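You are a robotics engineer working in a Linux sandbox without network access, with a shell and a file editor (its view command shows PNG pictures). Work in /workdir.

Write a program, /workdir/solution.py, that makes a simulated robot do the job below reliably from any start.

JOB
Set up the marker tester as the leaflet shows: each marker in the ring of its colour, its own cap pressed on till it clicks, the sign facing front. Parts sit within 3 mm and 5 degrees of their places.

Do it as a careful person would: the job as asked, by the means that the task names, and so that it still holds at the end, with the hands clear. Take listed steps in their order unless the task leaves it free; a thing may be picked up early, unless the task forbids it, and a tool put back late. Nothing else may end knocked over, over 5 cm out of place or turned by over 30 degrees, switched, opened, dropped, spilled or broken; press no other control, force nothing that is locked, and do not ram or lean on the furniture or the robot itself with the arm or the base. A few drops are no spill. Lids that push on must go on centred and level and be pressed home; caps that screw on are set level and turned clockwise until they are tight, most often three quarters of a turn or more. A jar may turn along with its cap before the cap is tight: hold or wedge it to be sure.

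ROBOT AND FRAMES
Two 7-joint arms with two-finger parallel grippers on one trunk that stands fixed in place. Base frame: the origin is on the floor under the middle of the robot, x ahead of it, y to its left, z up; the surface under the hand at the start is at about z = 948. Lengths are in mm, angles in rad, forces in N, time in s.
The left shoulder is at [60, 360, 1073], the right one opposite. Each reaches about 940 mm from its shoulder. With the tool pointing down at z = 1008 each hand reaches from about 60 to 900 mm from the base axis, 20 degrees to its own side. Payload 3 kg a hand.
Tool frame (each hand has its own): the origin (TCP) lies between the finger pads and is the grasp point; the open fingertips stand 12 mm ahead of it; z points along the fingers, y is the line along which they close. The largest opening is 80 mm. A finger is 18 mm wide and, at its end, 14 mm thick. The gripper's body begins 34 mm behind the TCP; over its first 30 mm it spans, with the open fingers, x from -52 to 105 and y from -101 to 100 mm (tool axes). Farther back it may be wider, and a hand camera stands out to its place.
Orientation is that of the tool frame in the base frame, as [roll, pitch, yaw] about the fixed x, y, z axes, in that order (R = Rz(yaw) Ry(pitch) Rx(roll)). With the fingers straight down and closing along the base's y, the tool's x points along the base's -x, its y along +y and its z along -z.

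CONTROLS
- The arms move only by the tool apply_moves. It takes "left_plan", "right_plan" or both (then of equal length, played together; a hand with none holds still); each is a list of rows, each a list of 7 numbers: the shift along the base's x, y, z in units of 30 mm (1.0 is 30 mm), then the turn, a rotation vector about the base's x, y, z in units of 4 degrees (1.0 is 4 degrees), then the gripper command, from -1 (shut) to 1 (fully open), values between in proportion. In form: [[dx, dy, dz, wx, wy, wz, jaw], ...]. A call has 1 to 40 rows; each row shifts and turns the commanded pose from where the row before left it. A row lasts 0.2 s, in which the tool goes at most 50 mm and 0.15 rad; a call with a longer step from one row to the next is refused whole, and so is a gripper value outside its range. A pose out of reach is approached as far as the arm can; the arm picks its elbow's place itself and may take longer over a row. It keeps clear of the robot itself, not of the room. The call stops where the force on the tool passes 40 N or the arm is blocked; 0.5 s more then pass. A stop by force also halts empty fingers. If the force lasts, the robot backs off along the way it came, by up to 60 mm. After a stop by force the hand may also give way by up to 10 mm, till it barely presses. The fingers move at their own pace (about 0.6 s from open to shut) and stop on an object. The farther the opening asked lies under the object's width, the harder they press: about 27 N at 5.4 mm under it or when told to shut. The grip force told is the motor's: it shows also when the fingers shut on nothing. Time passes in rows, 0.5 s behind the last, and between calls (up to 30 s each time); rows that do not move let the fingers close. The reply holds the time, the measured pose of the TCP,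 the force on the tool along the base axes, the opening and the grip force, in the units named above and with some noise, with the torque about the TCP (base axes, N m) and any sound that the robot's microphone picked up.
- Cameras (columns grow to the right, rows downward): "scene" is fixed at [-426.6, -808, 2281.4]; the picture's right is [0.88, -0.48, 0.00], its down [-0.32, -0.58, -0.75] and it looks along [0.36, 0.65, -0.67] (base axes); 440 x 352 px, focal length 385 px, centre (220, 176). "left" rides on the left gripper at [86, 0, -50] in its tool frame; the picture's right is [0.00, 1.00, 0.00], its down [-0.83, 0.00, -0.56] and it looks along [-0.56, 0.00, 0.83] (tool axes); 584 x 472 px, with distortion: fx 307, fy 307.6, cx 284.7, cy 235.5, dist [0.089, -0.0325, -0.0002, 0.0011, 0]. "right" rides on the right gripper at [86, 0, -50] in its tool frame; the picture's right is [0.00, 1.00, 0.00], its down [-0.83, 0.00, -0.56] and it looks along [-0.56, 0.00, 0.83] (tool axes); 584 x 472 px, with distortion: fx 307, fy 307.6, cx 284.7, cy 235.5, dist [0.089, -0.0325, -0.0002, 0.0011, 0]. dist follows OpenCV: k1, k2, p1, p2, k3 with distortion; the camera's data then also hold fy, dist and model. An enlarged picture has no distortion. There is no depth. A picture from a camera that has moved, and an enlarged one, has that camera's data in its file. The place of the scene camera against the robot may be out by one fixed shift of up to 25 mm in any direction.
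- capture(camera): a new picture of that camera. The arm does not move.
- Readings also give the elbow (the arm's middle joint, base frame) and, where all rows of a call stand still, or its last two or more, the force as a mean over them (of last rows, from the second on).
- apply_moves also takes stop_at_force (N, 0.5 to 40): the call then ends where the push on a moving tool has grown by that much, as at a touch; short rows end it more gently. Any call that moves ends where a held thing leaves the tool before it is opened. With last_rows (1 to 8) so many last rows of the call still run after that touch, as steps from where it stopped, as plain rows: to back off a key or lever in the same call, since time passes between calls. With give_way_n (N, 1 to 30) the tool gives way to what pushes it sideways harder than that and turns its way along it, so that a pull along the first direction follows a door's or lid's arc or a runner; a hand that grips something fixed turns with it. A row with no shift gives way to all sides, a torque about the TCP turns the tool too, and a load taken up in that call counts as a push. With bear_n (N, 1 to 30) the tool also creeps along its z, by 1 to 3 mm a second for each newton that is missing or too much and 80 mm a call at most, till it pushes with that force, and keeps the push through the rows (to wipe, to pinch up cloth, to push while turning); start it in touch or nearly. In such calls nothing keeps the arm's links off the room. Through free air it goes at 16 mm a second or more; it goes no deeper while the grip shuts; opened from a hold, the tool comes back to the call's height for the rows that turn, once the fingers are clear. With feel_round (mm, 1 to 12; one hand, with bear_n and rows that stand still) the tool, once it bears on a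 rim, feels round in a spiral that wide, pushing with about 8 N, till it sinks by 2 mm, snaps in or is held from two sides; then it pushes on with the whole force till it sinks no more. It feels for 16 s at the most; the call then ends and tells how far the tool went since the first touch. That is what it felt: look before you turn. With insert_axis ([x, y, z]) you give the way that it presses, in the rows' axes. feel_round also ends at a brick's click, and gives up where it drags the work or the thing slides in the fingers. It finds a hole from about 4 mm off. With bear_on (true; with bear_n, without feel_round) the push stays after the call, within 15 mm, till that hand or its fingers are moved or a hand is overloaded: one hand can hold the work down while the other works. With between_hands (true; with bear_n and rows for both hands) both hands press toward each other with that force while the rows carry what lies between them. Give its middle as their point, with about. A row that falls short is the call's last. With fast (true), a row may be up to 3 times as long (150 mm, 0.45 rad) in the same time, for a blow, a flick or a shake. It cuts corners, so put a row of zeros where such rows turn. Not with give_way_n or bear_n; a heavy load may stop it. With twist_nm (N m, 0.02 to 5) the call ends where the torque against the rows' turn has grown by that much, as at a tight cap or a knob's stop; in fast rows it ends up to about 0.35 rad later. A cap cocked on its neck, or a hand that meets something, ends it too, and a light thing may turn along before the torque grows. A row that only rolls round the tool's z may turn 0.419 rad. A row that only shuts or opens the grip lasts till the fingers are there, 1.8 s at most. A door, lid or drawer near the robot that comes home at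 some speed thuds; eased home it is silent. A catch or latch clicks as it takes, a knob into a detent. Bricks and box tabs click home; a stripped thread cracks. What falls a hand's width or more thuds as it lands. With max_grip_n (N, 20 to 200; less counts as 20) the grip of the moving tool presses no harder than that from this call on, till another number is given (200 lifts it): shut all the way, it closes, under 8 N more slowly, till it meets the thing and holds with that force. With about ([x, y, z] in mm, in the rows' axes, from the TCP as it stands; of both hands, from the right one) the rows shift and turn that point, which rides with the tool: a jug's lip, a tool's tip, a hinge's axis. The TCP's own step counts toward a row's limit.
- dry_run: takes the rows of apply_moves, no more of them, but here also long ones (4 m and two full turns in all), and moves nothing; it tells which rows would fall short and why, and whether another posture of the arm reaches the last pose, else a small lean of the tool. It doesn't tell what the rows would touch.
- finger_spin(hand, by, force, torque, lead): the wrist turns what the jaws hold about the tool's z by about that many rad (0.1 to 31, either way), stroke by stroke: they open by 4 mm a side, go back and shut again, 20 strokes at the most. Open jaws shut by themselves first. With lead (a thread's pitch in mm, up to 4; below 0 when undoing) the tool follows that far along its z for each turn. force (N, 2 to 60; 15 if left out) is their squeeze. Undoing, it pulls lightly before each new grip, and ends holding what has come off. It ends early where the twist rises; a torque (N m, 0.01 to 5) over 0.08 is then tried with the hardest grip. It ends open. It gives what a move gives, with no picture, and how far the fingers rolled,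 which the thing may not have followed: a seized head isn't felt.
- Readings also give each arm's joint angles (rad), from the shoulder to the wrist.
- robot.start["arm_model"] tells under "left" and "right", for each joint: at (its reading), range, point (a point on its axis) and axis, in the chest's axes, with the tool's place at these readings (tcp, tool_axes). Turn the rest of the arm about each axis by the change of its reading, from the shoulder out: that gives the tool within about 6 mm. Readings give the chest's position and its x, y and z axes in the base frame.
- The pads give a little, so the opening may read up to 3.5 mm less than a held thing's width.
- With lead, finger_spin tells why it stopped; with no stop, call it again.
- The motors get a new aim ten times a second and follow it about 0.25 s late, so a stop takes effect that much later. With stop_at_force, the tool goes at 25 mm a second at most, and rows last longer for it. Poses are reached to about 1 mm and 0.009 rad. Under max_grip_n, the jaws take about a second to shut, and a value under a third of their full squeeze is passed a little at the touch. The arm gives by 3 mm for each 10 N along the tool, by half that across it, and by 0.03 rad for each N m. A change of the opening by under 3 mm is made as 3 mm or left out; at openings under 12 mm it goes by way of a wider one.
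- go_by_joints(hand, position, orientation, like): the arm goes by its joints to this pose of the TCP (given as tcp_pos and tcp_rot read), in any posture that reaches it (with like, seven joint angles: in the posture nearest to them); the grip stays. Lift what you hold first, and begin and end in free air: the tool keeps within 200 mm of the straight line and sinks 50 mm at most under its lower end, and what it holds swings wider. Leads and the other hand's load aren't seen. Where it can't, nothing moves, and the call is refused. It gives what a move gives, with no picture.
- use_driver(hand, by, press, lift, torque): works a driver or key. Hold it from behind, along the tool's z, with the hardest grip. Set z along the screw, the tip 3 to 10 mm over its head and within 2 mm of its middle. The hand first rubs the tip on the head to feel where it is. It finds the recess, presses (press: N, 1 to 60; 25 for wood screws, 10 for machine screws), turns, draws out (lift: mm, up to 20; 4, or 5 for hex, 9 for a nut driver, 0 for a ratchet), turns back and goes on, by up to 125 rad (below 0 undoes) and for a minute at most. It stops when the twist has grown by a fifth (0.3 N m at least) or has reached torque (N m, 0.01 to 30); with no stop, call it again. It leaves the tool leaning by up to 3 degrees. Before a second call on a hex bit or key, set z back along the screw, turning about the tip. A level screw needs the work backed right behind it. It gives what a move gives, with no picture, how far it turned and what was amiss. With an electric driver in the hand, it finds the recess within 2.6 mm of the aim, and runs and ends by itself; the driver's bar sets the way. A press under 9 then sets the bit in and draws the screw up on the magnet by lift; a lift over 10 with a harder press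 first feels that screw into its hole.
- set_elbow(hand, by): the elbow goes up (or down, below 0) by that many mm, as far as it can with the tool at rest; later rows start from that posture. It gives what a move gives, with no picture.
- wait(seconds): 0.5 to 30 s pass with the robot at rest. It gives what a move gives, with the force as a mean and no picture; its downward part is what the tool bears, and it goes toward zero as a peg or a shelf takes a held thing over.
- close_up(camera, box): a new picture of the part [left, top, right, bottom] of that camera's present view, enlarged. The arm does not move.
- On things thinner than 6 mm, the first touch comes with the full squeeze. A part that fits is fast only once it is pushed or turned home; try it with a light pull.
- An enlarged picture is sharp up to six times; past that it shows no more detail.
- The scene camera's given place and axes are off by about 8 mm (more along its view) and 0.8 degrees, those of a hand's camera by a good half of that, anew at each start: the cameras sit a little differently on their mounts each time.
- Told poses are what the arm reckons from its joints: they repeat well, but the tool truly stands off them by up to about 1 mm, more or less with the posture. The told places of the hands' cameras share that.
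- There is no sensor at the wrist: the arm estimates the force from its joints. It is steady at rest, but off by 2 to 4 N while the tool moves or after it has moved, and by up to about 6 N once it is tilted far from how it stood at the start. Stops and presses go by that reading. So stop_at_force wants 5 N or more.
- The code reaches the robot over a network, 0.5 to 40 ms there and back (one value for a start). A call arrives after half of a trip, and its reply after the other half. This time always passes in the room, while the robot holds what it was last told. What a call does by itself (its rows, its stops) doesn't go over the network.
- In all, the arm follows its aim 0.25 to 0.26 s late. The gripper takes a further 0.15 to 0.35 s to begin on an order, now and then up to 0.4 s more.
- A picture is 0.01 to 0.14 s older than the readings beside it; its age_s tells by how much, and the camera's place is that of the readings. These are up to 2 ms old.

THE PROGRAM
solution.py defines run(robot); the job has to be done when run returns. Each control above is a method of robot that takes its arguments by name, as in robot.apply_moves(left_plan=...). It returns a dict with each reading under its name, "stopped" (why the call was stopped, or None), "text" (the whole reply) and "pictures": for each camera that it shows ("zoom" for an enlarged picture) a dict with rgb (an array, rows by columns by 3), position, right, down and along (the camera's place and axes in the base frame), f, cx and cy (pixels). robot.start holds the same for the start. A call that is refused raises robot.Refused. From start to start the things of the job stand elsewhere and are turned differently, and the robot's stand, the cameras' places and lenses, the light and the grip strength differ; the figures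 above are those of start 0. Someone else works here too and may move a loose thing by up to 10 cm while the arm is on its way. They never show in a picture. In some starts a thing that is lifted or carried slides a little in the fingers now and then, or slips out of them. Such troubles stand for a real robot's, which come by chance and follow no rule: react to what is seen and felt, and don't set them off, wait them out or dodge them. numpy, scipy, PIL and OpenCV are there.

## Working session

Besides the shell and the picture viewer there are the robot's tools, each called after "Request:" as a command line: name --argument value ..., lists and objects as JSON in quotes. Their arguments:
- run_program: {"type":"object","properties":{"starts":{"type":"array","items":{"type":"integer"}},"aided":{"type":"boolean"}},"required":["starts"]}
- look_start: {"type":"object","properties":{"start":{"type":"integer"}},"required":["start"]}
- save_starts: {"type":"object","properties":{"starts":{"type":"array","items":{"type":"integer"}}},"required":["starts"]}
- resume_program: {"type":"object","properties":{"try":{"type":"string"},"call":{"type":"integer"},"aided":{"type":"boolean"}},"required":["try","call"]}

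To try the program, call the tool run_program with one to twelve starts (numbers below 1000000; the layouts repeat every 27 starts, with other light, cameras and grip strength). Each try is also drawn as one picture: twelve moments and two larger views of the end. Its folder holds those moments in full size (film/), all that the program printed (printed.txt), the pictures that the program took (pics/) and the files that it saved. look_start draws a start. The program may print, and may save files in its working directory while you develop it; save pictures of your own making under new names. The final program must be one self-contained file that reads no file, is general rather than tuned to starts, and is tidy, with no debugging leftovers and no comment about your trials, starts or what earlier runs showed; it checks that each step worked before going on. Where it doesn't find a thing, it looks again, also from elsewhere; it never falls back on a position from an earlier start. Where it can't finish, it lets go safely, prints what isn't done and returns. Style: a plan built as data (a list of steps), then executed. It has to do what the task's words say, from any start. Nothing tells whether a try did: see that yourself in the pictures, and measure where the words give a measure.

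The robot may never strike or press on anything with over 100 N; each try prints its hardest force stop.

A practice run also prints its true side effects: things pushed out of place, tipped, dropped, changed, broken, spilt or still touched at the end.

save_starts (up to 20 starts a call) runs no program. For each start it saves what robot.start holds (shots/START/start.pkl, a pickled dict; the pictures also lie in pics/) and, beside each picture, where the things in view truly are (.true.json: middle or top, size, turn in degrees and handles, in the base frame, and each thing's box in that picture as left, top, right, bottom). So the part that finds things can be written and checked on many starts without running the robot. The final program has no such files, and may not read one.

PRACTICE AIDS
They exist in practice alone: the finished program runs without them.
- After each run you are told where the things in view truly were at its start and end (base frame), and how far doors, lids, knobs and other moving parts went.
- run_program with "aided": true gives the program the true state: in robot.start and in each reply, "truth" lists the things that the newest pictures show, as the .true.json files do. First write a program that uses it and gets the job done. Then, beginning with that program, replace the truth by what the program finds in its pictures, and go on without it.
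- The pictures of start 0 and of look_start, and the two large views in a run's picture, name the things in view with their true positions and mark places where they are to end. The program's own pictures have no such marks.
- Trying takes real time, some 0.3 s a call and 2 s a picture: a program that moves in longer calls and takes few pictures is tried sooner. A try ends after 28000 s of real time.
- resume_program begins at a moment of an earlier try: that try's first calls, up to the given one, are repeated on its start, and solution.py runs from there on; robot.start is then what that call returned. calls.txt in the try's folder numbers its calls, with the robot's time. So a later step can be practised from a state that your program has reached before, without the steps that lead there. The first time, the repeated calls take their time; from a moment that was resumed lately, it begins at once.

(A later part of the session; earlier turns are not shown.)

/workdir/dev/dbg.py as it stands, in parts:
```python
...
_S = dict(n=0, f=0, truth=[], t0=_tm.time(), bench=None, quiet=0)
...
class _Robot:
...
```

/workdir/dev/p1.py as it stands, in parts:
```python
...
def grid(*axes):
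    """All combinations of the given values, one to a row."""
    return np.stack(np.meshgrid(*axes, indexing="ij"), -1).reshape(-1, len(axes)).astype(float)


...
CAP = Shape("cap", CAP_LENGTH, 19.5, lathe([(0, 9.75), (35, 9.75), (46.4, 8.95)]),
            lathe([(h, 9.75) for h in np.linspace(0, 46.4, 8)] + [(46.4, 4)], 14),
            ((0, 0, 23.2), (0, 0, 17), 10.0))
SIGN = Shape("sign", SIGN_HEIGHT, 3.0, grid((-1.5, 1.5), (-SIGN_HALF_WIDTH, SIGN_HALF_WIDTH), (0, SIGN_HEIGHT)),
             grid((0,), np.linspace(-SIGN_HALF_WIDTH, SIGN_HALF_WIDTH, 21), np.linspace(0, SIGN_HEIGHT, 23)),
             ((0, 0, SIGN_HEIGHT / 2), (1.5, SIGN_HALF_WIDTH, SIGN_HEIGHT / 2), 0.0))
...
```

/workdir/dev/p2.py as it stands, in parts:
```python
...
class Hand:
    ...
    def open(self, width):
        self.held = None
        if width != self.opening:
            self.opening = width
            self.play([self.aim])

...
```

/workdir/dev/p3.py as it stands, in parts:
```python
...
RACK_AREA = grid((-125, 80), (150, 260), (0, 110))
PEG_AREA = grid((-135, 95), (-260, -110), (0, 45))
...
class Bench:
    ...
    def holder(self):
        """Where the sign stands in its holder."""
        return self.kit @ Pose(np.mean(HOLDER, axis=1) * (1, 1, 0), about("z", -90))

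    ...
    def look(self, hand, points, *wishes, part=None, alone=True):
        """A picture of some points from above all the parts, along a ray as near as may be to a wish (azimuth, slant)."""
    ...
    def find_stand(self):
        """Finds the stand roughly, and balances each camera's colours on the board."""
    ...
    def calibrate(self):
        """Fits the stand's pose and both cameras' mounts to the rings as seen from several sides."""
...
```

View /tmp/m.png

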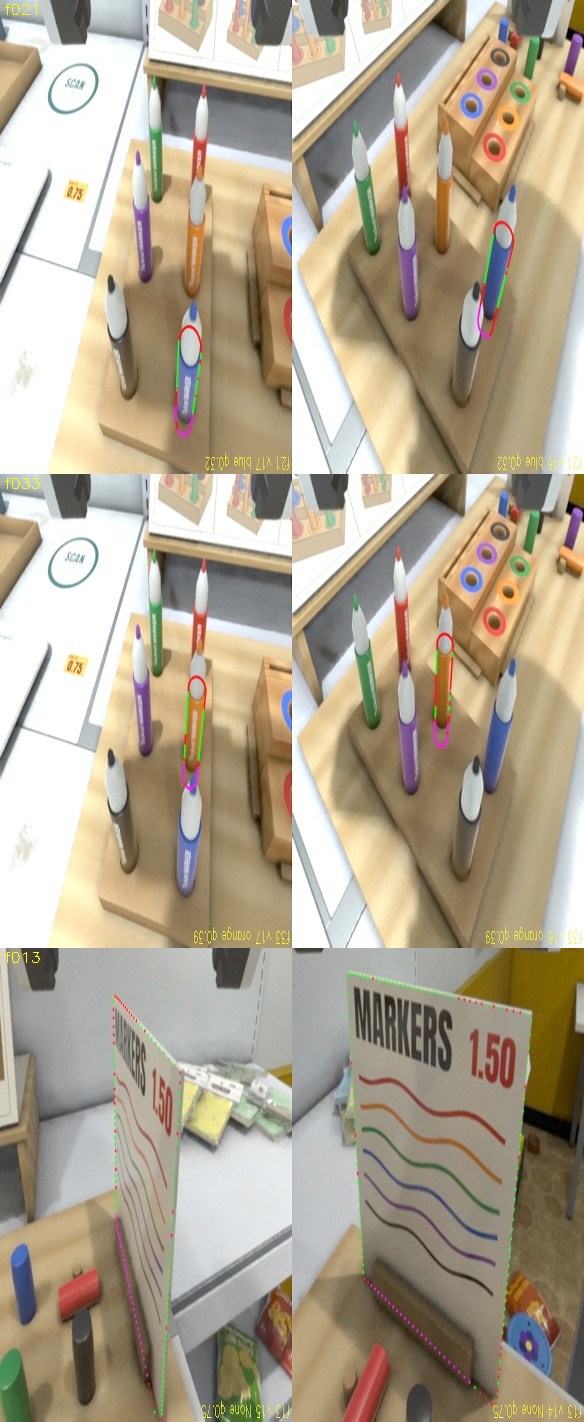

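```bash
cd /workdir; mkdir -p data/s0; cp runs/010_start0/v0[0-2]*.pkl runs/010_start0/v54*.pkl data/s0/; rm runs/010_start0/f*.jpg runs/010_start0/v*.pkl; rm -rf runs/010_start0/pics
cat > dev/collect.py <<'E'

def run(robot):
    b=Bench(_Robot(robot))
    b.find_stand()
    try: b.calibrate()
    except Trouble as t: print('CAL FAIL',t)
    _pk.dump((b.kit.p,b.kit.R,b.left.mount,b.right.mount),open('cal.pkl','wb'))
    for w in ((-65,56),(-25,56)): b.look(b.right,b.holder(SIGN.outline),w)
    for w in ((-50,36),(15,30),(-20,12)): b.look(b.right,b.kit(PEG_AREA),w)
    k=0
    for t in _S['truth']:
        if t['name']=='marker cap' and t['tilt']>10 and k<2:
            k+=1; way=t['yaw']+90
            b.look(b.right,np.array(t['centre'])+grid(*3*[(-30,30)]),(way,56),(way+180,56),part=b.parts[CAP,0])
    for w in ((-50,36),(15,30),(-15,50)): b.look(b.left,b.kit(RACK_AREA),w)
E
cat dev/p1.py dev/p2.py dev/p3.py dev/p4.py dev/dbg.py dev/collect.py > solution.py
```

```text
(no output)
```

Request:
run_program --starts '[1,2,4,5,6,7,9,13,17,18,19,20]' --aided true

```text
start 1: the program ran to its end; ended at 73 s after 75 calls; force stops 0; side effects: none; picture: runs/011_start1/film.png
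truly, at the start (base frame, mm): tester marker middle [790.0, 335.0, 1022.0], turned -90.0 degrees; tester marker middle [720.0, 335.0, 1022.0], turned -90.0 degrees; tester marker middle [790.0, 395.0, 1022.0], turned -90.0 degrees; tester marker middle [650.0, 335.0, 1022.0], turned -90.0 degrees; tester marker middle [720.0, 395.0, 1022.0], turned -90.0 degrees; tester marker middle [650.0, 395.0, 1022.0], turned -90.0 degrees; marker sign middle [755.0, -122.0, 1046.0], turned 180.0 degrees; marker cap middle [779.0, -70.0, 968.0], turned 28.0 degrees; marker cap middle [634.0, 12.0, 968.0], turned -37.0 degrees; marker cap middle [720.0, 5.0, 982.0], turned -90.0 degrees; marker cap middle [777.0, -12.0, 969.0], turned -114.0 degrees; marker cap middle [650.0, -55.0, 982.0], turned -90.0 degrees; marker cap middle [701.0, -45.0, 969.0], turned 131.0 degrees; wooden marker stand middle [741.0, 160.0, 986.0], turned -90.0 degrees; marker kit board middle [725.0, 160.0, 965.0], turned -90.0 degrees
truly, at the end (base frame, mm): tester marker middle [790.0, 335.0, 1022.0], turned -90.0 degrees; tester marker middle [720.0, 335.0, 1022.0], turned -90.0 degrees; tester marker middle [790.0, 395.0, 1022.0], turned -90.0 degrees; tester marker middle [650.0, 335.0, 1022.0], turned -90.0 degrees; tester marker middle [720.0, 395.0, 1022.0], turned -90.0 degrees; tester marker middle [650.0, 395.0, 1022.0], turned -90.0 degrees; marker sign middle [755.0, -122.0, 1046.0], turned 180.0 degrees; marker cap middle [779.0, -70.0, 968.0], turned 28.0 degrees; marker cap middle [634.0, 12.0, 968.0], turned -37.0 degrees; marker cap middle [720.0, 5.0, 982.0], turned -90.0 degrees; marker cap middle [777.0, -12.0, 969.0], turned -114.0 degrees; marker cap middle [650.0, -55.0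, 982.0], turned -90.0 degrees; marker cap middle [701.0, -45.0, 969.0], turned 131.0 degrees; marker kit board middle [725.0, 160.0, 965.0], turned -90.0 degrees; wooden marker stand middle [741.0, 160.0, 986.0], turned -90.0 degrees; old sale label middle [800.0, 550.0, 949.0], turned -90.0 degrees
truly, parts that move: kitchen scale tare button slides from 0 (shut) to 2 (open) mm: -0 at the start, -0 to -0 on the way, -0 at the end
 -> v7 left [ 602.3   91.1 1169.4] az 30 tilt 31 elbow [126.0, 316.9, 1390.0]
[   20   32]       fit f5 v[7] blue q0.97 m0.04 shift [ 7.1  3.5 -5.5] turn [ 0.3  0.2 -0.1]
[   27   42]    look -> v8 right [ 592.5   68.1 1254.3] az 40 tilt 11 elbow [200.0, -253.8, 1348.0]
[   28   46]    look -> v9 right [ 700.4  141.8 1170.4] az 40 tilt 24 elbow [268.8, -205.0, 1271.1]
[   28   46]       fit f6 v[9] blue q0.98 m0.05 shift [ 0.2 -0.8 -0.2] turn [ 0.1  0.5 -0.2]
[   31   50]    look -> v10 right [ 631.4  161.7 1170.8] az -0 tilt 21 elbow [225.0, -173.9, 1285.0]
[   31   50]       fit f7 v[10] blue q0.98 m0.05 shift [-0.   1.2 -1.1] turn [ 0.4  0.3 -0.2]
[   33   57]    look -> v11 right [ 697.2  146.2 1170.4] az 30 tilt 24 elbow [261.8, -194.2, 1269.0]
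[   33   58]       fit f8 v[11] blue q0.95 m0.08 shift [-1.  -0.  -0.4] turn [ 0.2  0.5 -0.2]
[   36   63]    look -> v12 right [ 692.6   74.9 1170.8] az 70 tilt 21 elbow [266.1, -250.0, 1301.0]
[   36   63]       fit f9 v[12] blue q0.97 m0.05 shift [ 0.6  0.1 -1.1] turn [-0.1  0.5 -0.2]
[   38   66]    look -> v13 right [ 699.    18.4 1169.4] az 80 tilt 31 elbow [250.0, -292.0, 1328.9]
[   38   66]       fit f10 v[13] blue q0.98 m0.03 shift [-0.8 -1.4  0.6] turn [-0.2  0.5 -0.2]
[   38   66]    calibrate -> kit [740.9 159.7 959.6] yaw -0.05 L [-0.27, 5.37, -0.95, -0.13, 0.01, -0.27] R [0.91, -4.81, -8.63, -0.16, 0.05, -0.31] gains [0.9, 0.9, 0.83] [0.81, 0.79, 0.71] ['blue', 'purple', 'black', 'red', 'orange', 'green']
[   44   77]    look -> v14 right [ 712.1  -47.3 1171.3] az -60 tilt 31 elbow [255.0, -203.8, 1283.0]
[   48   83]    look -> v15 right [ 675.1  -91.7 1171.3] az -20 tilt 31 elbow [167.0, -293.1, 1373.9]
[   50   88]    look -> v16 right [ 675.9   27.7 1172.3] az -50 tilt 11 elbow [260.8, -204.3, 1278.2]
[   54   92]    look -> v17 right [ 655.6  -49.3 1172.3] az 20 tilt 11 elbow [195.0, -287.1, 1360.9]
[   56   96]    look -> v18 right [ 707.2  -23.2 1191.6] az -10 tilt 12 elbow [249.0, -239.9, 1310.9]
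[   58  100]    look -> v19 right [ 625.6   58.3 1170.1] az -40 tilt 31 elbow [193.2, -201.0, 1325.0]
[   63  107]    look -> v20 right [ 505.7 -141.4 1170.1] az 50 tilt 31 elbow [41.0, -461.9, 1383.0]
[   68  116]    look -> v21 left [ 687.5  401.  1179.8] az -50 tilt 11 elbow [193.1, 330.0, 1370.1]
[   72  121]    look -> v22 left [ 671.6  355.9 1179.8] az 10 tilt 11 elbow [154.2, 342.9, 1385.1]
[   73  124]    look -> v23 left [ 641.4  377.8 1171.4] az -10 tilt 21 elbow [100.0, 428.1, 1389.9]

start 2: the program ran to its end; ended at 69 s after 72 calls; force stops 0; side effects: none; picture: runs/011_start2/film.png
truly, at the start (base frame, mm): tester marker middle [790.0, 185.0, 1022.0], turned -90.0 degrees; tester marker middle [720.0, 185.0, 1022.0], turned -90.0 degrees; tester marker middle [790.0, 245.0, 1022.0], turned -90.0 degrees; tester marker middle [650.0, 185.0, 1022.0], turned -90.0 degrees; tester marker middle [720.0, 245.0, 1022.0], turned -90.0 degrees; tester marker middle [650.0, 245.0, 1022.0], turned -90.0 degrees; marker sign middle [755.0, -271.0, 1046.0], turned 180.0 degrees; marker cap middle [790.0, -205.0, 982.0], turned -90.0 degrees; marker cap middle [650.0, -145.0, 982.0], turned -90.0 degrees; marker cap middle [720.0, -145.0, 982.0], turned -90.0 degrees; marker cap middle [793.0, -125.0, 969.0], turned 51.0 degrees; marker cap middle [650.0, -205.0, 982.0], turned -90.0 degrees; marker cap middle [720.0, -205.0, 982.0], turned -90.0 degrees; marker kit board middle [725.0, 10.0, 965.0], turned -90.0 degrees; wooden marker stand middle [741.0, 10.0, 986.0], turned -90.0 degrees; kitchen scale tare button middle [619.0, 480.0, 967.0], slid to -0.0 (shut 0.0, open 2.0)
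truly, at the end (base frame, mm): tester marker middle [790.0, 185.0, 1022.0], turned -90.0 degrees; tester marker middle [720.0, 185.0, 1022.0], turned -90.0 degrees; tester marker middle [790.0, 245.0, 1022.0], turned -90.0 degrees; tester marker middle [650.0, 185.0, 1022.0], turned -90.0 degrees; tester marker middle [720.0, 245.0, 1022.0], turned -90.0 degrees; tester marker middle [650.0, 245.0, 1022.0], turned -90.0 degrees; marker sign middle [755.0, -271.0, 1046.0], turned 180.0 degrees; marker cap middle [790.0, -205.0, 982.0], turned -90.0 degrees; marker cap middle [650.0, -145.0, 982.0], turned -90.0 degrees; marker cap middle [720.0, -145.0, 982.0], turned -90.0 degrees; marker cap middle [793.0, -125.0, 969.0], turned 51.0 degrees; marker cap middle [650.0, -205.0, 982.0], turned -90.0 degrees; marker cap middle [720.0, -205.0, 982.0], turned -90.0 degrees; marker kit board middle [725.0, 10.0, 965.0], turned -90.0 degrees; old sale label middle [800.0, 400.0, 949.0], turned -90.0 degrees; wooden marker stand middle [741.0, 10.0, 986.0], turned -90.0 degrees
truly, parts that move: kitchen scale tare button slides from 0 (shut) to 2 (open) mm: -0 at the start, -0 to -0 on the way, -0 at the end
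]       fit f4 v[6] blue q0.96 m0.10 shift [ 1.6 -0.7 -3.8] turn [-0.1  0.2  0. ]
[   19   33]    look -> v7 left [ 593.4  -32.6 1169.4] az 20 tilt 31 elbow [155.1, 267.1, 1371.0]
[   19   33]       fit f5 v[7] blue q0.97 m0.09 shift [ 6.4  2.2 -4.9] turn [-0.1  0.1 -0.1]
[   26   43]    look -> v8 right [ 579.8  -57.  1254.1] az 30 tilt 11 elbow [135.2, -316.9, 1387.9]
[   28   46]    look -> v9 right [ 680.   -10.7 1171.7] az 30 tilt 11 elbow [239.2, -280.9, 1334.9]
[   28   47]       fit f6 v[9] blue q0.99 m0.03 shift [ 0.3 -0.1 -0.5] turn [-0.1 -0.3  0.1]
[   31   52]    look -> v10 right [ 638.8   47.6 1170.8] az -20 tilt 21 elbow [212.1, -247.1, 1339.1]
[   31   52]       fit f7 v[10] blue q0.97 m0.04 shift [-0.9  0.4  0. ] turn [-0.3 -0.1  0.1]
[   33   57]    look -> v11 right [ 730.6   17.6 1171.6] az 20 tilt 12 elbow [291.0, -244.9, 1274.0]
[   33   58]       fit f8 v[11] blue q0.97 m0.05 shift [ 0.2  1.  -1. ] turn [-0.2 -0.3  0.1]
[   36   62]    look -> v12 right [ 707.9  -34.  1171.7] az 70 tilt 11 elbow [274.0, -295.1, 1311.1]
[   36   63]       fit f9 v[12] blue q0.98 m0.04 shift [-0.7  0.4 -0.5] turn [ 0.1 -0.3  0.1]
[   37   66]    look -> v13 right [ 676.2 -121.1 1169.4] az 70 tilt 31 elbow [182.0, -343.1, 1375.0]
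[   37   66]       fit f10 v[13] blue q0.99 m0.02 shift [-0.9 -1.7  1. ] turn [ 0.1 -0.3 -0. ]
[   37   66]    calibrate -> kit [741.   10.7 958.5] yaw 0.08 L [-5.69, 2.99, -0.26, -0.32, 0.51, 0.18] R [-0.13, 0.26, -1.9, 0.57, 0.16, 0.19] gains [1.08, 1.09, 1.09] [0.92, 0.87, 0.82] ['blue', 'purple', 'black', 'red', 'orange', 'green']
[   45   77]    look -> v14 right [ 713.1 -196.2 1170. ] az -60 tilt 31 elbow [222.8, -304.1, 1351.0]
[   47   82]    look -> v15 right [ 676.1 -240.5 1170. ] az -20 tilt 31 elbow [131.1, -341.0, 1390.9]
[   50   86]    look -> v16 right [ 676.5 -121.1 1171.2] az -50 tilt 11 elbow [219.9, -302.0, 1352.0]
[   53   91]    look -> v17 right [ 656.  -198.1 1171.2] az 20 tilt 11 elbow [157.9, -338.0, 1384.1]
[   55   95]    look -> v18 right [ 749.6 -184.7 1188.6] az -20 tilt -0 elbow [301.0, -307.9, 1287.0]
[   57   99]    look -> v19 right [ 622.3  -26.5 1169. ] az -30 tilt 31 elbow [170.0, -285.0, 1370.9]
[   63  108]    look -> v20 left [ 687.1  252.3 1178.6] az -50 tilt 11 elbow [181.0, 303.0, 1371.1]
[   66  112]    look -> v21 left [ 671.   207.1 1178.6] az 10 tilt 11 elbow [160.2, 290.0, 1376.1]
[   68  116]    look -> v22 left [ 644.2  242.3 1170.3] az -20 tilt 21 elbow [121.8, 402.0, 1391.1]

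start 4: the program ran to its end; ended at 74 s after 75 calls; force stops 0; side effects: none; picture: runs/011_start4/film.png
truly, at the start (base frame, mm): tester marker middle [790.0, 185.0, 1022.0], turned -90.0 degrees; tester marker middle [720.0, 185.0, 1022.0], turned -90.0 degrees; tester marker middle [790.0, 245.0, 1022.0], turned -90.0 degrees; tester marker middle [650.0, 185.0, 1022.0], turned -90.0 degrees; tester marker middle [720.0, 245.0, 1022.0], turned -90.0 degrees; tester marker middle [650.0, 245.0, 1022.0], turned -90.0 degrees; marker sign middle [755.0, -272.0, 1046.0], turned 180.0 degrees; marker cap middle [774.0, -195.0, 969.0], turned -47.0 degrees; marker cap middle [650.0, -145.0, 982.0], turned -90.0 degrees; marker cap middle [720.0, -145.0, 982.0], turned -90.0 degrees; marker cap middle [790.0, -145.0, 982.0], turned -90.0 degrees; marker cap middle [667.0, -191.0, 969.0], turned -3.0 degrees; marker cap middle [720.0, -205.0, 982.0], turned -90.0 degrees; marker kit board middle [725.0, 10.0, 965.0], turned -90.0 degrees; wooden marker stand middle [741.0, 10.0, 986.0], turned -90.0 degrees; old sale label middle [800.0, 400.0, 949.0], turned -90.0 degrees
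truly, at the end (base frame, mm): tester marker middle [790.0, 185.0, 1022.0], turned -90.0 degrees; tester marker middle [720.0, 185.0, 1022.0], turned -90.0 degrees; tester marker middle [790.0, 245.0, 1022.0], turned -90.0 degrees; tester marker middle [650.0, 185.0, 1022.0], turned -90.0 degrees; tester marker middle [720.0, 245.0, 1022.0], turned -90.0 degrees; tester marker middle [650.0, 245.0, 1022.0], turned -90.0 degrees; marker sign middle [755.0, -272.0, 1046.0], turned 180.0 degrees; marker cap middle [774.0, -195.0, 969.0], turned -47.0 degrees; marker cap middle [650.0, -145.0, 982.0], turned -90.0 degrees; marker cap middle [720.0, -145.0, 982.0], turned -90.0 degrees; marker cap middle [790.0, -145.0, 982.0], turned -90.0 degrees; marker cap middle [667.0, -191.0, 969.0], turned -3.0 degrees; marker cap middle [720.0, -205.0, 982.0], turned -90.0 degrees; marker kit board middle [725.0, 10.0, 965.0], turned -90.0 degrees; old sale label middle [800.0, 400.0, 949.0], turned -90.0 degrees; wooden marker stand middle [741.0, 10.0, 986.0], turned -90.0 degrees
ook -> v7 left [ 591.6  -36.7 1169.4] az 20 tilt 31 elbow [156.0, 267.0, 1370.9]
[   20   37]       fit f5 v[7] blue q0.95 m0.10 shift [ 5.9  2.6 -4.4] turn [-0.6  0.  -0. ]
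[   26   47]    look -> v8 right [ 577.8  -61.1 1254. ] az 30 tilt 11 elbow [133.0, -317.9, 1388.9]
[   28   50]    look -> v9 right [ 677.9  -14.8 1171.7] az 30 tilt 11 elbow [235.0, -282.0, 1337.9]
[   28   50]       fit f6 v[9] blue q0.98 m0.04 shift [-2.4 -0.7  2.3] turn [-0.1 -0.1 -0.1]
[   31   55]    look -> v10 right [ 636.6   43.6 1170.8] az -20 tilt 21 elbow [209.0, -249.1, 1341.9]
[   31   55]       fit f7 v[10] blue q0.96 m0.06 shift [-4.4  1.3  3.6] turn [-0.  -0.  -0.1]
[   33   60]    look -> v11 right [ 728.5   13.5 1171.6] az 20 tilt 12 elbow [288.0, -248.0, 1278.0]
[   33   60]       fit f8 v[11] blue q0.98 m0.04 shift [-0.6  0.6  2.5] turn [-0.  -0.  -0.1]
[   36   65]    look -> v12 right [ 725.8   16.4 1171.6] az 70 tilt 12 elbow [306.8, -257.1, 1259.9]
[   36   65]       fit f9 v[12] blue q0.81 m0.21 shift [-1.6 -1.6  2.4] turn [-0.1 -0.  -0.1]
[   38   69]    look -> v13 right [ 674.2 -125.4 1169.4] az 70 tilt 31 elbow [179.9, -344.1, 1376.1]
[   38   69]       fit f10 v[13] blue q0.98 m0.03 shift [-2.1 -5.7  3.4] turn [-0.   0.  -0.1]
[   38   69]    calibrate -> kit [740.5   9.3 960.2] yaw -0.06 L [-1.47, 5.35, 0.24, -0.17, 0.08, 0.55] R [2.75, -3.9, -2.19, 0.0, -0.06, -0.07] gains [1.1, 1.08, 1.08] [0.93, 0.88, 0.84] ['blue', 'purple', 'black', 'red', 'orange', 'green']
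[   45   79]    look -> v14 right [ 711.9 -197.6 1171.5] az -60 tilt 31 elbow [223.0, -306.0, 1351.0]
[   48   85]    look -> v15 right [ 674.8 -242.  1171.5] az -20 tilt 31 elbow [131.0, -340.9, 1391.0]
[   50   89]    look -> v16 right [ 675.4 -122.4 1172.8] az -50 tilt 11 elbow [219.0, -304.1, 1353.0]
[   54   94]    look -> v17 right [ 655.  -199.6 1172.8] az 20 tilt 11 elbow [157.0, -338.1, 1384.0]
[   56   98]    look -> v18 right [ 748.5 -186.1 1190.1] az -20 tilt -0 elbow [300.2, -310.0, 1289.0]
[   59  104]    look -> v19 right [ 621.1 -323.5 1170.6] az 40 tilt 31 elbow [74.9, -353.0, 1398.9]
[   62  109]    look -> v20 right [ 667.2 -390.7 1170.6] az 90 tilt 31 elbow [199.8, -390.0, 1367.1]
[   69  120]    look -> v21 left [ 687.2  250.6 1180.1] az -50 tilt 11 elbow [182.9, 304.0, 1369.8]
[   72  125]    look -> v22 left [ 671.3  205.6 1180.1] az 10 tilt 11 elbow [164.0, 290.1, 1375.0]
[   74  129]    look -> v23 left [ 644.4  240.8 1172. ] az -20 tilt 21 elbow [122.0, 395.1, 1391.9]

start 5: the program ran to its end; ended at 76 s after 75 calls; force stops 0; side effects: none; picture: runs/011_start5/film.png
truly, at the start (base frame, mm): tester marker middle [790.0, 285.0, 1022.0], turned -90.0 degrees; tester marker middle [720.0, 285.0, 1022.0], turned -90.0 degrees; tester marker middle [790.0, 345.0, 1022.0], turned -90.0 degrees; tester marker middle [650.0, 285.0, 1022.0], turned -90.0 degrees; tester marker middle [720.0, 345.0, 1022.0], turned -90.0 degrees; tester marker middle [650.0, 345.0, 1022.0], turned -90.0 degrees; marker sign middle [755.0, -171.0, 1046.0], turned 180.0 degrees; marker cap middle [800.0, -120.0, 969.0], turned -39.0 degrees; marker cap middle [650.0, -45.0, 982.0], turned -90.0 degrees; marker cap middle [720.0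, -45.0, 982.0], turned -90.0 degrees; marker cap middle [807.0, -35.0, 969.0], turned -6.0 degrees; marker cap middle [650.0, -105.0, 982.0], turned -90.0 degrees; marker cap middle [720.0, -105.0, 982.0], turned -90.0 degrees; marker kit board middle [725.0, 110.0, 965.0], turned -90.0 degrees; wooden marker stand middle [741.0, 110.0, 986.0], turned -90.0 degrees; kitchen scale tare button middle [619.0, 580.0, 967.0], slid to -0.0 (shut 0.0, open 2.0)
truly, at the end (base frame, mm): tester marker middle [790.0, 285.0, 1022.0], turned -90.0 degrees; tester marker middle [720.0, 285.0, 1022.0], turned -90.0 degrees; tester marker middle [790.0, 345.0, 1022.0], turned -90.0 degrees; tester marker middle [650.0, 285.0, 1022.0], turned -90.0 degrees; tester marker middle [720.0, 345.0, 1022.0], turned -90.0 degrees; tester marker middle [650.0, 345.0, 1022.0], turned -90.0 degrees; marker sign middle [755.0, -171.0, 1046.0], turned 180.0 degrees; marker cap middle [800.0, -120.0, 969.0], turned -39.0 degrees; marker cap middle [650.0, -45.0, 982.0], turned -90.0 degrees; marker cap middle [720.0, -45.0, 982.0], turned -90.0 degrees; marker cap middle [807.0, -35.0, 969.0], turned -6.0 degrees; marker cap middle [650.0, -105.0, 982.0], turned -90.0 degrees; marker cap middle [720.0, -105.0, 982.0], turned -90.0 degrees; marker kit board middle [725.0, 110.0, 965.0], turned -90.0 degrees; wooden marker stand middle [741.0, 110.0, 986.0], turned -90.0 degrees; old sale label middle [800.0, 500.0, 949.0], turned -90.0 degrees
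truly, parts that move: kitchen scale tare button slides from 0 (shut) to 2 (open) mm: -0 at the start, -0 to -0 on the way, -0 at the end
  36]    look -> v7 left [ 590.    63.2 1169.4] az 20 tilt 31 elbow [119.1, 317.9, 1391.1]
[   20   36]       fit f5 v[7] blue q0.98 m0.04 shift [ 6.7  2.3 -5.1] turn [ 0.3  0.4 -0.3]
[   27   46]    look -> v8 right [ 590.7   18.  1254.2] az 40 tilt 11 elbow [176.0, -281.9, 1367.8]
[   29   49]    look -> v9 right [ 698.5   91.7 1170.4] az 40 tilt 24 elbow [248.9, -236.0, 1308.9]
[   29   49]       fit f6 v[9] blue q0.95 m0.10 shift [-3.8 -1.5  4.8] turn [0.2 0.2 0.4]
[   32   54]    look -> v10 right [ 630.7  127.6 1170.8] az -10 tilt 21 elbow [217.1, -193.9, 1306.0]
[   32   54]       fit f7 v[10] blue q0.97 m0.08 shift [-4.3  0.4  4.7] turn [ 0.3 -0.   0.4]
[   34   59]    look -> v11 right [ 693.   101.  1170.4] az 20 tilt 24 elbow [239.0, -218.0, 1305.9]
[   34   59]       fit f8 v[11] blue q0.97 m0.07 shift [-4.6 -0.9  4.5] turn [0.2 0.2 0.4]
[   37   64]    look -> v12 right [ 711.8   82.7 1170.4] az 70 tilt 24 elbow [280.1, -246.2, 1286.1]
[   37   64]       fit f9 v[12] blue q0.97 m0.08 shift [-3.  -4.   4.6] turn [0.  0.3 0.4]
[   39   68]    look -> v13 right [ 697.2  -31.6 1169.4] az 80 tilt 31 elbow [234.0, -311.8, 1345.1]
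[   39   68]       fit f10 v[13] blue q0.99 m0.03 shift [-1.5 -6.7  4.4] turn [0.  0.2 0.4]
[   39   68]    calibrate -> kit [740.9 110.4 958.8] yaw -0.10 L [1.22, 4.01, -0.1, -0.22, -0.2, -0.44] R [2.79, -3.52, 4.26, -0.1, -0.49, 0.06] gains [1.13, 1.13, 1.09] [0.89, 0.88, 0.83] ['blue', 'purple', 'black', 'red', 'orange', 'green']
[   47   81]    look -> v14 right [ 711.9  -96.8 1170.3] az -60 tilt 31 elbow [239.1, -237.8, 1316.9]
[   50   85]    look -> v15 right [ 675.1 -141.2 1170.3] az -20 tilt 31 elbow [155.0, -315.2, 1382.0]
[   52   90]    look -> v16 right [ 675.7  -21.7 1171.5] az -50 tilt 11 elbow [243.2, -238.1, 1313.9]
[   55   95]    look -> v17 right [ 655.6  -98.7 1171.5] az 20 tilt 11 elbow [181.3, -307.0, 1372.2]
[   58   99]    look -> v18 right [ 698.   -66.8 1171.8] az -20 tilt -1 elbow [268.9, -261.0, 1304.0]
[   62  105]    look -> v19 right [ 673.5 -271.5 1169.2] az 50 tilt 31 elbow [135.9, -354.8, 1391.1]
[   64  109]    look -> v20 right [ 773.2 -229.4 1169.2] az 80 tilt 31 elbow [276.0, -343.1, 1317.2]
[   71  119]    look -> v21 left [ 687.5  351.7 1179.1] az -50 tilt 11 elbow [183.9, 337.1, 1374.0]
[   74  124]    look -> v22 left [ 671.8  306.5 1179.1] az 10 tilt 11 elbow [156.0, 340.0, 1384.9]
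[   76  127]    look -> v23 left [ 641.6  328.4 1170.6] az -10 tilt 21 elbow [103.0, 398.9, 1393.8]

start 6: the program ran to its end; ended at 77 s after 75 calls; force stops 0; side effects: none; picture: runs/011_start6/film.png
truly, at the start (base frame, mm): tester marker middle [790.0, 235.0, 1022.0], turned -90.0 degrees; tester marker middle [720.0, 235.0, 1022.0], turned -90.0 degrees; tester marker middle [790.0, 295.0, 1022.0], turned -90.0 degrees; tester marker middle [650.0, 235.0, 1022.0], turned -90.0 degrees; tester marker middle [720.0, 295.0, 1022.0], turned -90.0 degrees; tester marker middle [650.0, 295.0, 1022.0], turned -90.0 degrees; marker sign middle [755.0, -221.0, 1046.0], turned 180.0 degrees; marker cap middle [790.0, -155.0, 982.0], turned -90.0 degrees; marker cap middle [667.0, -86.0, 968.0], turned 21.0 degrees; marker cap middle [712.0, -77.0, 968.0], turned -37.0 degrees; marker cap middle [790.0, -95.0, 982.0], turned -90.0 degrees; marker cap middle [664.0, -146.0, 968.0], turned -162.0 degrees; marker cap middle [720.0, -155.0, 982.0], turned -90.0 degrees; marker kit board middle [725.0, 60.0, 965.0], turned -90.0 degrees; wooden marker stand middle [741.0, 60.0, 986.0], turned -90.0 degrees; kitchen scale tare button middle [619.0, 530.0, 967.0], slid to -0.0 (shut 0.0, open 2.0)
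truly, at the end (base frame, mm): tester marker middle [790.0, 235.0, 1022.0], turned -90.0 degrees; tester marker middle [720.0, 235.0, 1022.0], turned -90.0 degrees; tester marker middle [790.0, 295.0, 1022.0], turned -90.0 degrees; tester marker middle [650.0, 235.0, 1022.0], turned -90.0 degrees; tester marker middle [720.0, 295.0, 1022.0], turned -90.0 degrees; tester marker middle [650.0, 295.0, 1022.0], turned -90.0 degrees; marker sign middle [755.0, -221.0, 1046.0], turned 180.0 degrees; marker cap middle [790.0, -155.0, 982.0], turned -90.0 degrees; marker cap middle [667.0, -86.0, 968.0], turned 21.0 degrees; marker cap middle [712.0, -77.0, 968.0], turned -37.0 degrees; marker cap middle [790.0, -95.0, 982.0], turned -90.0 degrees; marker cap middle [664.0, -146.0, 968.0], turned -162.0 degrees; marker cap middle [720.0, -155.0, 982.0], turned -90.0 degrees; marker kit board middle [725.0, 60.0, 965.0], turned -90.0 degrees; old sale label middle [800.0, 450.0, 949.0], turned -90.0 degrees; wooden marker stand middle [741.0, 60.0, 986.0], turned -90.0 degrees
truly, parts that move: kitchen scale tare button slides from 0 (shut) to 2 (open) mm: -0 at the start, -0 to -0 on the way, -0 at the end
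k -> v7 left [ 597.7   13.  1169.4] az 20 tilt 31 elbow [144.0, 293.1, 1381.0]
[   20   37]       fit f5 v[7] blue q0.98 m0.03 shift [ 6.5  1.7 -4.5] turn [ 0.5  0.  -0.3]
[   27   47]    look -> v8 right [ 583.8  -10.8 1254.4] az 30 tilt 11 elbow [160.9, -302.1, 1378.1]
[   28   50]    look -> v9 right [ 684.2   35.6 1171.7] az 30 tilt 11 elbow [261.1, -258.1, 1309.9]
[   28   50]       fit f6 v[9] blue q0.99 m0.03 shift [ 2.3  0.7 -2.6] turn [-0.3  0.  -0.3]
[   31   54]    look -> v10 right [ 639.    78.1 1170.8] az -10 tilt 21 elbow [219.0, -237.9, 1331.0]
[   31   54]       fit f7 v[10] blue q0.97 m0.05 shift [ 0.5 -1.1 -1.7] turn [-0.1  0.2 -0.3]
[   33   58]    look -> v11 right [ 680.3   44.  1171.7] az 20 tilt 11 elbow [259.8, -250.0, 1306.9]
[   33   59]       fit f8 v[11] blue q1.00 m0.02 shift [ 1.1 -0.3 -2.5] turn [-0.2  0.1 -0.3]
[   35   63]    look -> v12 right [ 703.5   16.3 1171.7] az 60 tilt 11 elbow [280.9, -269.0, 1296.1]
[   35   63]       fit f9 v[12] blue q0.98 m0.04 shift [ 0.7  0.9 -2.6] turn [-0.3 -0.1 -0.3]
[   37   67]    look -> v13 right [ 704.7  -81.3 1169.4] az 80 tilt 31 elbow [235.9, -344.0, 1348.1]
[   37   67]       fit f10 v[13] blue q0.99 m0.02 shift [ 0.1  0.4 -0.7] turn [-0.2 -0.1 -0.3]
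[   37   67]    calibrate -> kit [740.9  59.4 959. ] yaw -0.20 L [-1.39, 0.48, -9.69, 0.12, -0.21, -0.47] R [4.1, -1.34, -5.47, 0.09, 0.35, 0.18] gains [0.93, 0.96, 1.0] [0.83, 0.79, 0.76] ['blue', 'purple', 'black', 'red', 'orange', 'green']
[   45   80]    look -> v14 right [ 711.7 -147.5 1170.7] az -60 tilt 31 elbow [233.9, -277.8, 1336.9]
[   48   84]    look -> v15 right [ 674.5 -191.7 1170.7] az -20 tilt 31 elbow [142.1, -332.0, 1388.0]
[   50   89]    look -> v16 right [ 675.8  -72.5 1171.6] az -50 tilt 11 elbow [233.0, -278.0, 1338.0]
[   53   94]    look -> v17 right [ 655.2 -149.1 1171.6] az 20 tilt 11 elbow [170.1, -326.9, 1379.0]
[   56   98]    look -> v18 right [ 697.9 -117.3 1172. ] az -20 tilt -1 elbow [259.1, -295.0, 1324.0]
[   61  107]    look -> v19 right [ 734.9 -272.8 1169.4] az 110 tilt 31 elbow [299.0, -397.9, 1293.0]
[   64  113]    look -> v20 right [ 584.2 -229.2 1169.4] az 50 tilt 31 elbow [48.1, -311.9, 1396.0]
[   71  123]    look -> v21 left [ 687.6  300.8 1179.2] az -50 tilt 11 elbow [181.9, 330.1, 1374.0]
[   74  128]    look -> v22 left [ 671.9  255.4 1179.2] az 10 tilt 11 elbow [160.9, 327.1, 1381.9]
[   76  132]    look -> v23 left [ 645.1  290.6 1170.8] az -20 tilt 21 elbow [111.0, 386.1, 1394.9]

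start 7: the program ran to its end; ended at 84 s after 80 calls; force stops 0; side effects: none; picture: runs/011_start7/film.png
truly, at the start (base frame, mm): tester marker middle [790.0, 185.0, 1022.0], turned -90.0 degrees; tester marker middle [720.0, 185.0, 1022.0], turned -90.0 degrees; tester marker middle [790.0, 245.0, 1022.0], turned -90.0 degrees; tester marker middle [650.0, 185.0, 1022.0], turned -90.0 degrees; tester marker middle [720.0, 245.0, 1022.0], turned -90.0 degrees; tester marker middle [650.0, 245.0, 1022.0], turned -90.0 degrees; marker sign middle [755.0, -272.0, 1046.0], turned 180.0 degrees; marker cap middle [790.0, -205.0, 982.0], turned -90.0 degrees; marker cap middle [650.0, -145.0, 982.0], turned -90.0 degrees; marker cap middle [702.0, -143.0, 969.0], turned 19.0 degrees; marker cap middle [793.0, -168.0, 968.0], turned 49.0 degrees; marker cap middle [642.0, -185.0, 969.0], turned 125.0 degrees; marker cap middle [720.0, -205.0, 982.0], turned -90.0 degrees; marker kit board middle [725.0, 10.0, 965.0], turned -90.0 degrees; wooden marker stand middle [741.0, 10.0, 986.0], turned -90.0 degrees; kitchen scale tare button middle [619.0, 480.0, 967.0], slid to -0.0 (shut 0.0, open 2.0)
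truly, at the end (base frame, mm): tester marker middle [790.0, 185.0, 1022.0], turned -90.0 degrees; tester marker middle [720.0, 185.0, 1022.0], turned -90.0 degrees; tester marker middle [790.0, 245.0, 1022.0], turned -90.0 degrees; tester marker middle [650.0, 185.0, 1022.0], turned -90.0 degrees; tester marker middle [720.0, 245.0, 1022.0], turned -90.0 degrees; tester marker middle [650.0, 245.0, 1022.0], turned -90.0 degrees; marker sign middle [755.0, -272.0, 1046.0], turned 180.0 degrees; marker cap middle [790.0, -205.0, 982.0], turned -90.0 degrees; marker cap middle [650.0, -145.0, 982.0], turned -90.0 degrees; marker cap middle [702.0, -143.0, 969.0], turned 19.0 degrees; marker cap middle [793.0, -168.0, 968.0], turned 49.0 degrees; marker cap middle [642.0, -185.0, 969.0], turned 125.0 degrees; marker cap middle [720.0, -205.0, 982.0], turned -90.0 degrees; marker kit board middle [725.0, 10.0, 965.0], turned -90.0 degrees; old sale label middle [800.0, 400.0, 949.0], turned -90.0 degrees; wooden marker stand middle [741.0, 10.0, 986.0], turned -90.0 degrees
truly, parts that move: kitchen scale tare button slides from 0 (shut) to 2 (open) mm: -0 at the start, -0 to -0 on the way, -0 at the end
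ok -> v7 left [ 601.7  -40.8 1169.4] az 20 tilt 31 elbow [164.8, 262.1, 1365.9]
[   20   35]       fit f5 v[7] blue q0.98 m0.05 shift [-2.  -0.9  2.2] turn [-0.  -0.3 -0.2]
[   28   46]    look -> v8 right [ 584.9  -66.6 1258. ] az 30 tilt 11 elbow [136.0, -317.9, 1388.1]
[   30   50]    look -> v9 right [ 687.5  -18.9 1171.7] az 30 tilt 11 elbow [242.0, -282.0, 1332.9]
[   30   50]       fit f6 v[9] blue q0.99 m0.03 shift [ 4.9  3.4 -8.3] turn [-0.1 -0.3 -0.5]
[   34   56]    look -> v10 right [ 646.2   39.9 1170.8] az -20 tilt 21 elbow [214.1, -246.9, 1338.0]
[   34   56]       fit f7 v[10] blue q0.98 m0.04 shift [ 6.5 -2.  -5.9] turn [-0.2 -0.1 -0.5]
[   36   61]    look -> v11 right [ 736.9    9.  1171.6] az 20 tilt 12 elbow [293.3, -247.1, 1272.2]
[   36   61]       fit f8 v[11] blue q0.98 m0.05 shift [ 3.3  1.2 -8.8] turn [-0.1 -0.3 -0.5]
[   40   66]    look -> v12 right [ 707.2  -38.6 1171.7] az 60 tilt 11 elbow [265.1, -296.0, 1318.9]
[   40   66]       fit f9 v[12] blue q0.98 m0.04 shift [ 4.3  5.6 -8.4] turn [ 0.1 -0.3 -0.5]
[   42   70]    look -> v13 right [ 683.8 -129.9 1169.4] az 70 tilt 31 elbow [187.1, -344.0, 1373.9]
[   42   70]       fit f10 v[13] blue q0.97 m0.04 shift [ 1.3  3.3 -2.7] turn [ 0.2 -0.1 -0.5]
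[   42   70]    calibrate -> kit [740.8  10.1 959.2] yaw 0.04 L [-3.49, 0.6, 3.61, 0.28, 0.27, 0.02] R [-0.16, -2.28, -16.0, 0.4, 0.57, -0.15] gains [1.1, 1.03, 0.98] [0.83, 0.81, 0.78] ['blue', 'purple', 'black', 'red', 'orange', 'green']
[   49   82]    look -> v14 right [ 710.5 -193.  1173.1] az -60 tilt 31 elbow [221.0, -302.2, 1351.0]
[   52   86]    look -> v15 right [ 671.4 -239.5 1173.1] az -20 tilt 31 elbow [127.0, -342.2, 1392.0]
[   54   91]    look -> v16 right [ 675.8 -121.3 1171.9] az -50 tilt 11 elbow [219.2, -300.9, 1351.9]
[   57   96]    look -> v17 right [ 655.  -198.9 1171.9] az 20 tilt 11 elbow [157.1, -337.9, 1384.0]
[   60  100]    look -> v18 right [ 746.8 -184.4 1193.7] az -20 tilt -0 elbow [300.0, -307.1, 1288.0]
[   65  109]    look -> v19 right [ 736.6 -339.  1169.7] az 100 tilt 31 elbow [279.1, -424.8, 1305.9]
[   72  120]    look -> v20 right [ 639.4  -39.1 1169.7] az -40 tilt 31 elbow [194.9, -285.1, 1361.1]
[   79  132]    look -> v21 left [ 686.8  251.4 1179.4] az -50 tilt 11 elbow [181.9, 308.8, 1372.2]
[   82  136]    look -> v22 left [ 671.   206.1 1179.4] az 10 tilt 11 elbow [163.8, 303.1, 1377.0]
[   84  141]    look -> v23 left [ 644.2  241.3 1171. ] az -20 tilt 21 elbow [118.3, 378.8, 1394.0]

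start 9: the program ran to its end; ended at 75 s after 75 calls; force stops 0; side effects: none; picture: runs/011_start9/film.png
truly, at the start (base frame, mm): tester marker middle [790.0, 235.0, 1022.0], turned -90.0 degrees; tester marker middle [720.0, 235.0, 1022.0], turned -90.0 degrees; tester marker middle [790.0, 295.0, 1022.0], turned -90.0 degrees; tester marker middle [650.0, 235.0, 1022.0], turned -90.0 degrees; tester marker middle [720.0, 295.0, 1022.0], turned -90.0 degrees; tester marker middle [650.0, 295.0, 1022.0], turned -90.0 degrees; marker sign middle [755.0, -222.0, 1046.0], turned 180.0 degrees; marker cap middle [790.0, -155.0, 982.0], turned -90.0 degrees; marker cap middle [650.0, -95.0, 982.0], turned -90.0 degrees; marker cap middle [720.0, -95.0, 982.0], turned -90.0 degrees; marker cap middle [774.0, -99.0, 969.0], turned 9.0 degrees; marker cap middle [639.0, -137.0, 969.0], turned -53.0 degrees; marker cap middle [733.0, -136.0, 969.0], turned -126.0 degrees; wooden marker stand middle [741.0, 60.0, 986.0], turned -90.0 degrees; marker kit board middle [725.0, 60.0, 965.0], turned -90.0 degrees
truly, at the end (base frame, mm): tester marker middle [790.0, 235.0, 1022.0], turned -90.0 degrees; tester marker middle [720.0, 235.0, 1022.0], turned -90.0 degrees; tester marker middle [790.0, 295.0, 1022.0], turned -90.0 degrees; tester marker middle [650.0, 235.0, 1022.0], turned -90.0 degrees; tester marker middle [720.0, 295.0, 1022.0], turned -90.0 degrees; tester marker middle [650.0, 295.0, 1022.0], turned -90.0 degrees; marker sign middle [755.0, -222.0, 1046.0], turned 180.0 degrees; marker cap middle [790.0, -155.0, 982.0], turned -90.0 degrees; marker cap middle [650.0, -95.0, 982.0], turned -90.0 degrees; marker cap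 middle [720.0, -95.0, 982.0], turned -90.0 degrees; marker cap middle [774.0, -99.0, 969.0], turned 9.0 degrees; marker cap middle [639.0, -137.0, 969.0], turned -53.0 degrees; marker cap middle [733.0, -136.0, 969.0], turned -126.0 degrees; marker kit board middle [725.0, 60.0, 965.0], turned -90.0 degrees; old sale label middle [800.0, 450.0, 949.0], turned -90.0 degrees; wooden marker stand middle [741.0, 60.0, 986.0], turned -90.0 degrees
truly, parts that move: kitchen scale tare button slides from 0 (shut) to 2 (open) mm: -0 at the start, -0 to -0 on the way, -0 at the end; header card turns from 0 (shut) to 100 (open) degrees: 4.6 at the start, 4.6 to 4.6 on the way, 4.6 at the end; header card turns from 0 (shut) to 100 (open) degrees: 15.2 at the start, 15.2 to 15.2 on the way, 15.2 at the end
k -> v7 left [ 593.5   19.1 1169.4] az 20 tilt 31 elbow [139.0, 298.1, 1384.0]
[   20   38]       fit f5 v[7] blue q0.99 m0.05 shift [ 5.5  2.6 -3.7] turn [ 0.3  0.3 -0.2]
[   27   49]    look -> v8 right [ 579.8   -5.  1254.3] az 30 tilt 11 elbow [157.9, -299.0, 1377.9]
[   28   52]    look -> v9 right [ 680.2   41.3 1171.7] az 30 tilt 11 elbow [255.1, -250.1, 1310.8]
[   28   52]       fit f6 v[9] blue q0.98 m0.04 shift [-7.  -3.3 10. ] turn [ 0.2 -0.1  0.1]
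[   31   56]    look -> v10 right [ 634.8   83.9 1170.8] az -10 tilt 21 elbow [213.9, -230.9, 1331.0]
[   31   56]       fit f7 v[10] blue q0.99 m0.04 shift [-10.2   2.5   9.8] turn [ 0.  -0.2  0.1]
[   33   60]    look -> v11 right [ 676.2   49.7 1171.7] az 20 tilt 11 elbow [253.0, -243.1, 1309.0]
[   33   60]       fit f8 v[11] blue q0.98 m0.04 shift [-7.2 -1.1  9.9] turn [ 0.1 -0.2  0.1]
[   36   65]    look -> v12 right [ 699.6   22.  1171.7] az 60 tilt 11 elbow [276.2, -261.1, 1296.9]
[   36   65]       fit f9 v[12] blue q0.98 m0.06 shift [-4.2 -6.4  9.8] turn [ 0.2 -0.   0.1]
[   38   69]    look -> v13 right [ 700.9  -75.5 1169.4] az 80 tilt 31 elbow [230.0, -333.9, 1350.9]
[   38   69]       fit f10 v[13] blue q0.99 m0.03 shift [ -2.4 -11.9   8.5] turn [0.2 0.  0.1]
[   38   69]    calibrate -> kit [741.1  60.  959.7] yaw 0.11 L [-5.8, 3.48, -2.14, -0.1, 0.29, -0.39] R [1.46, -4.26, 8.49, 0.1, -0.28, -0.2] gains [1.05, 1.06, 1.07] [0.9, 0.87, 0.82] ['blue', 'purple', 'black', 'red', 'orange', 'green']
[   46   81]    look -> v14 right [ 713.2 -146.9 1171.3] az -60 tilt 31 elbow [231.8, -272.1, 1335.9]
[   48   85]    look -> v15 right [ 676.2 -191.2 1171.3] az -20 tilt 31 elbow [142.9, -332.0, 1388.1]
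[   50   89]    look -> v16 right [ 676.7  -72.  1172.4] az -50 tilt 11 elbow [231.0, -272.0, 1337.1]
[   54   94]    look -> v17 right [ 656.3 -148.9 1172.4] az 20 tilt 11 elbow [168.0, -325.0, 1379.0]
[   56   99]    look -> v18 right [ 698.9 -117.  1172.7] az -20 tilt -1 elbow [258.0, -289.9, 1323.1]
[   61  107]    look -> v19 right [ 774.2 -297.7 1170.1] az 90 tilt 31 elbow [297.9, -397.0, 1294.0]
[   64  113]    look -> v20 right [ 486.9 -264.8 1170.1] az 40 tilt 31 elbow [-64.2, -299.0, 1369.0]
[   70  121]    look -> v21 left [ 686.9  301.3 1179.7] az -50 tilt 11 elbow [182.0, 326.1, 1373.8]
[   73  126]    look -> v22 left [ 671.   256.  1179.7] az 10 tilt 11 elbow [159.0, 327.0, 1381.9]
[   75  130]    look -> v23 left [ 644.1  291.3 1171.5] az -20 tilt 21 elbow [110.0, 394.1, 1393.9]

start 13: the program ran to its end; ended at 72 s after 76 calls; force stops 0; side effects: none; picture: runs/011_start13/film.png
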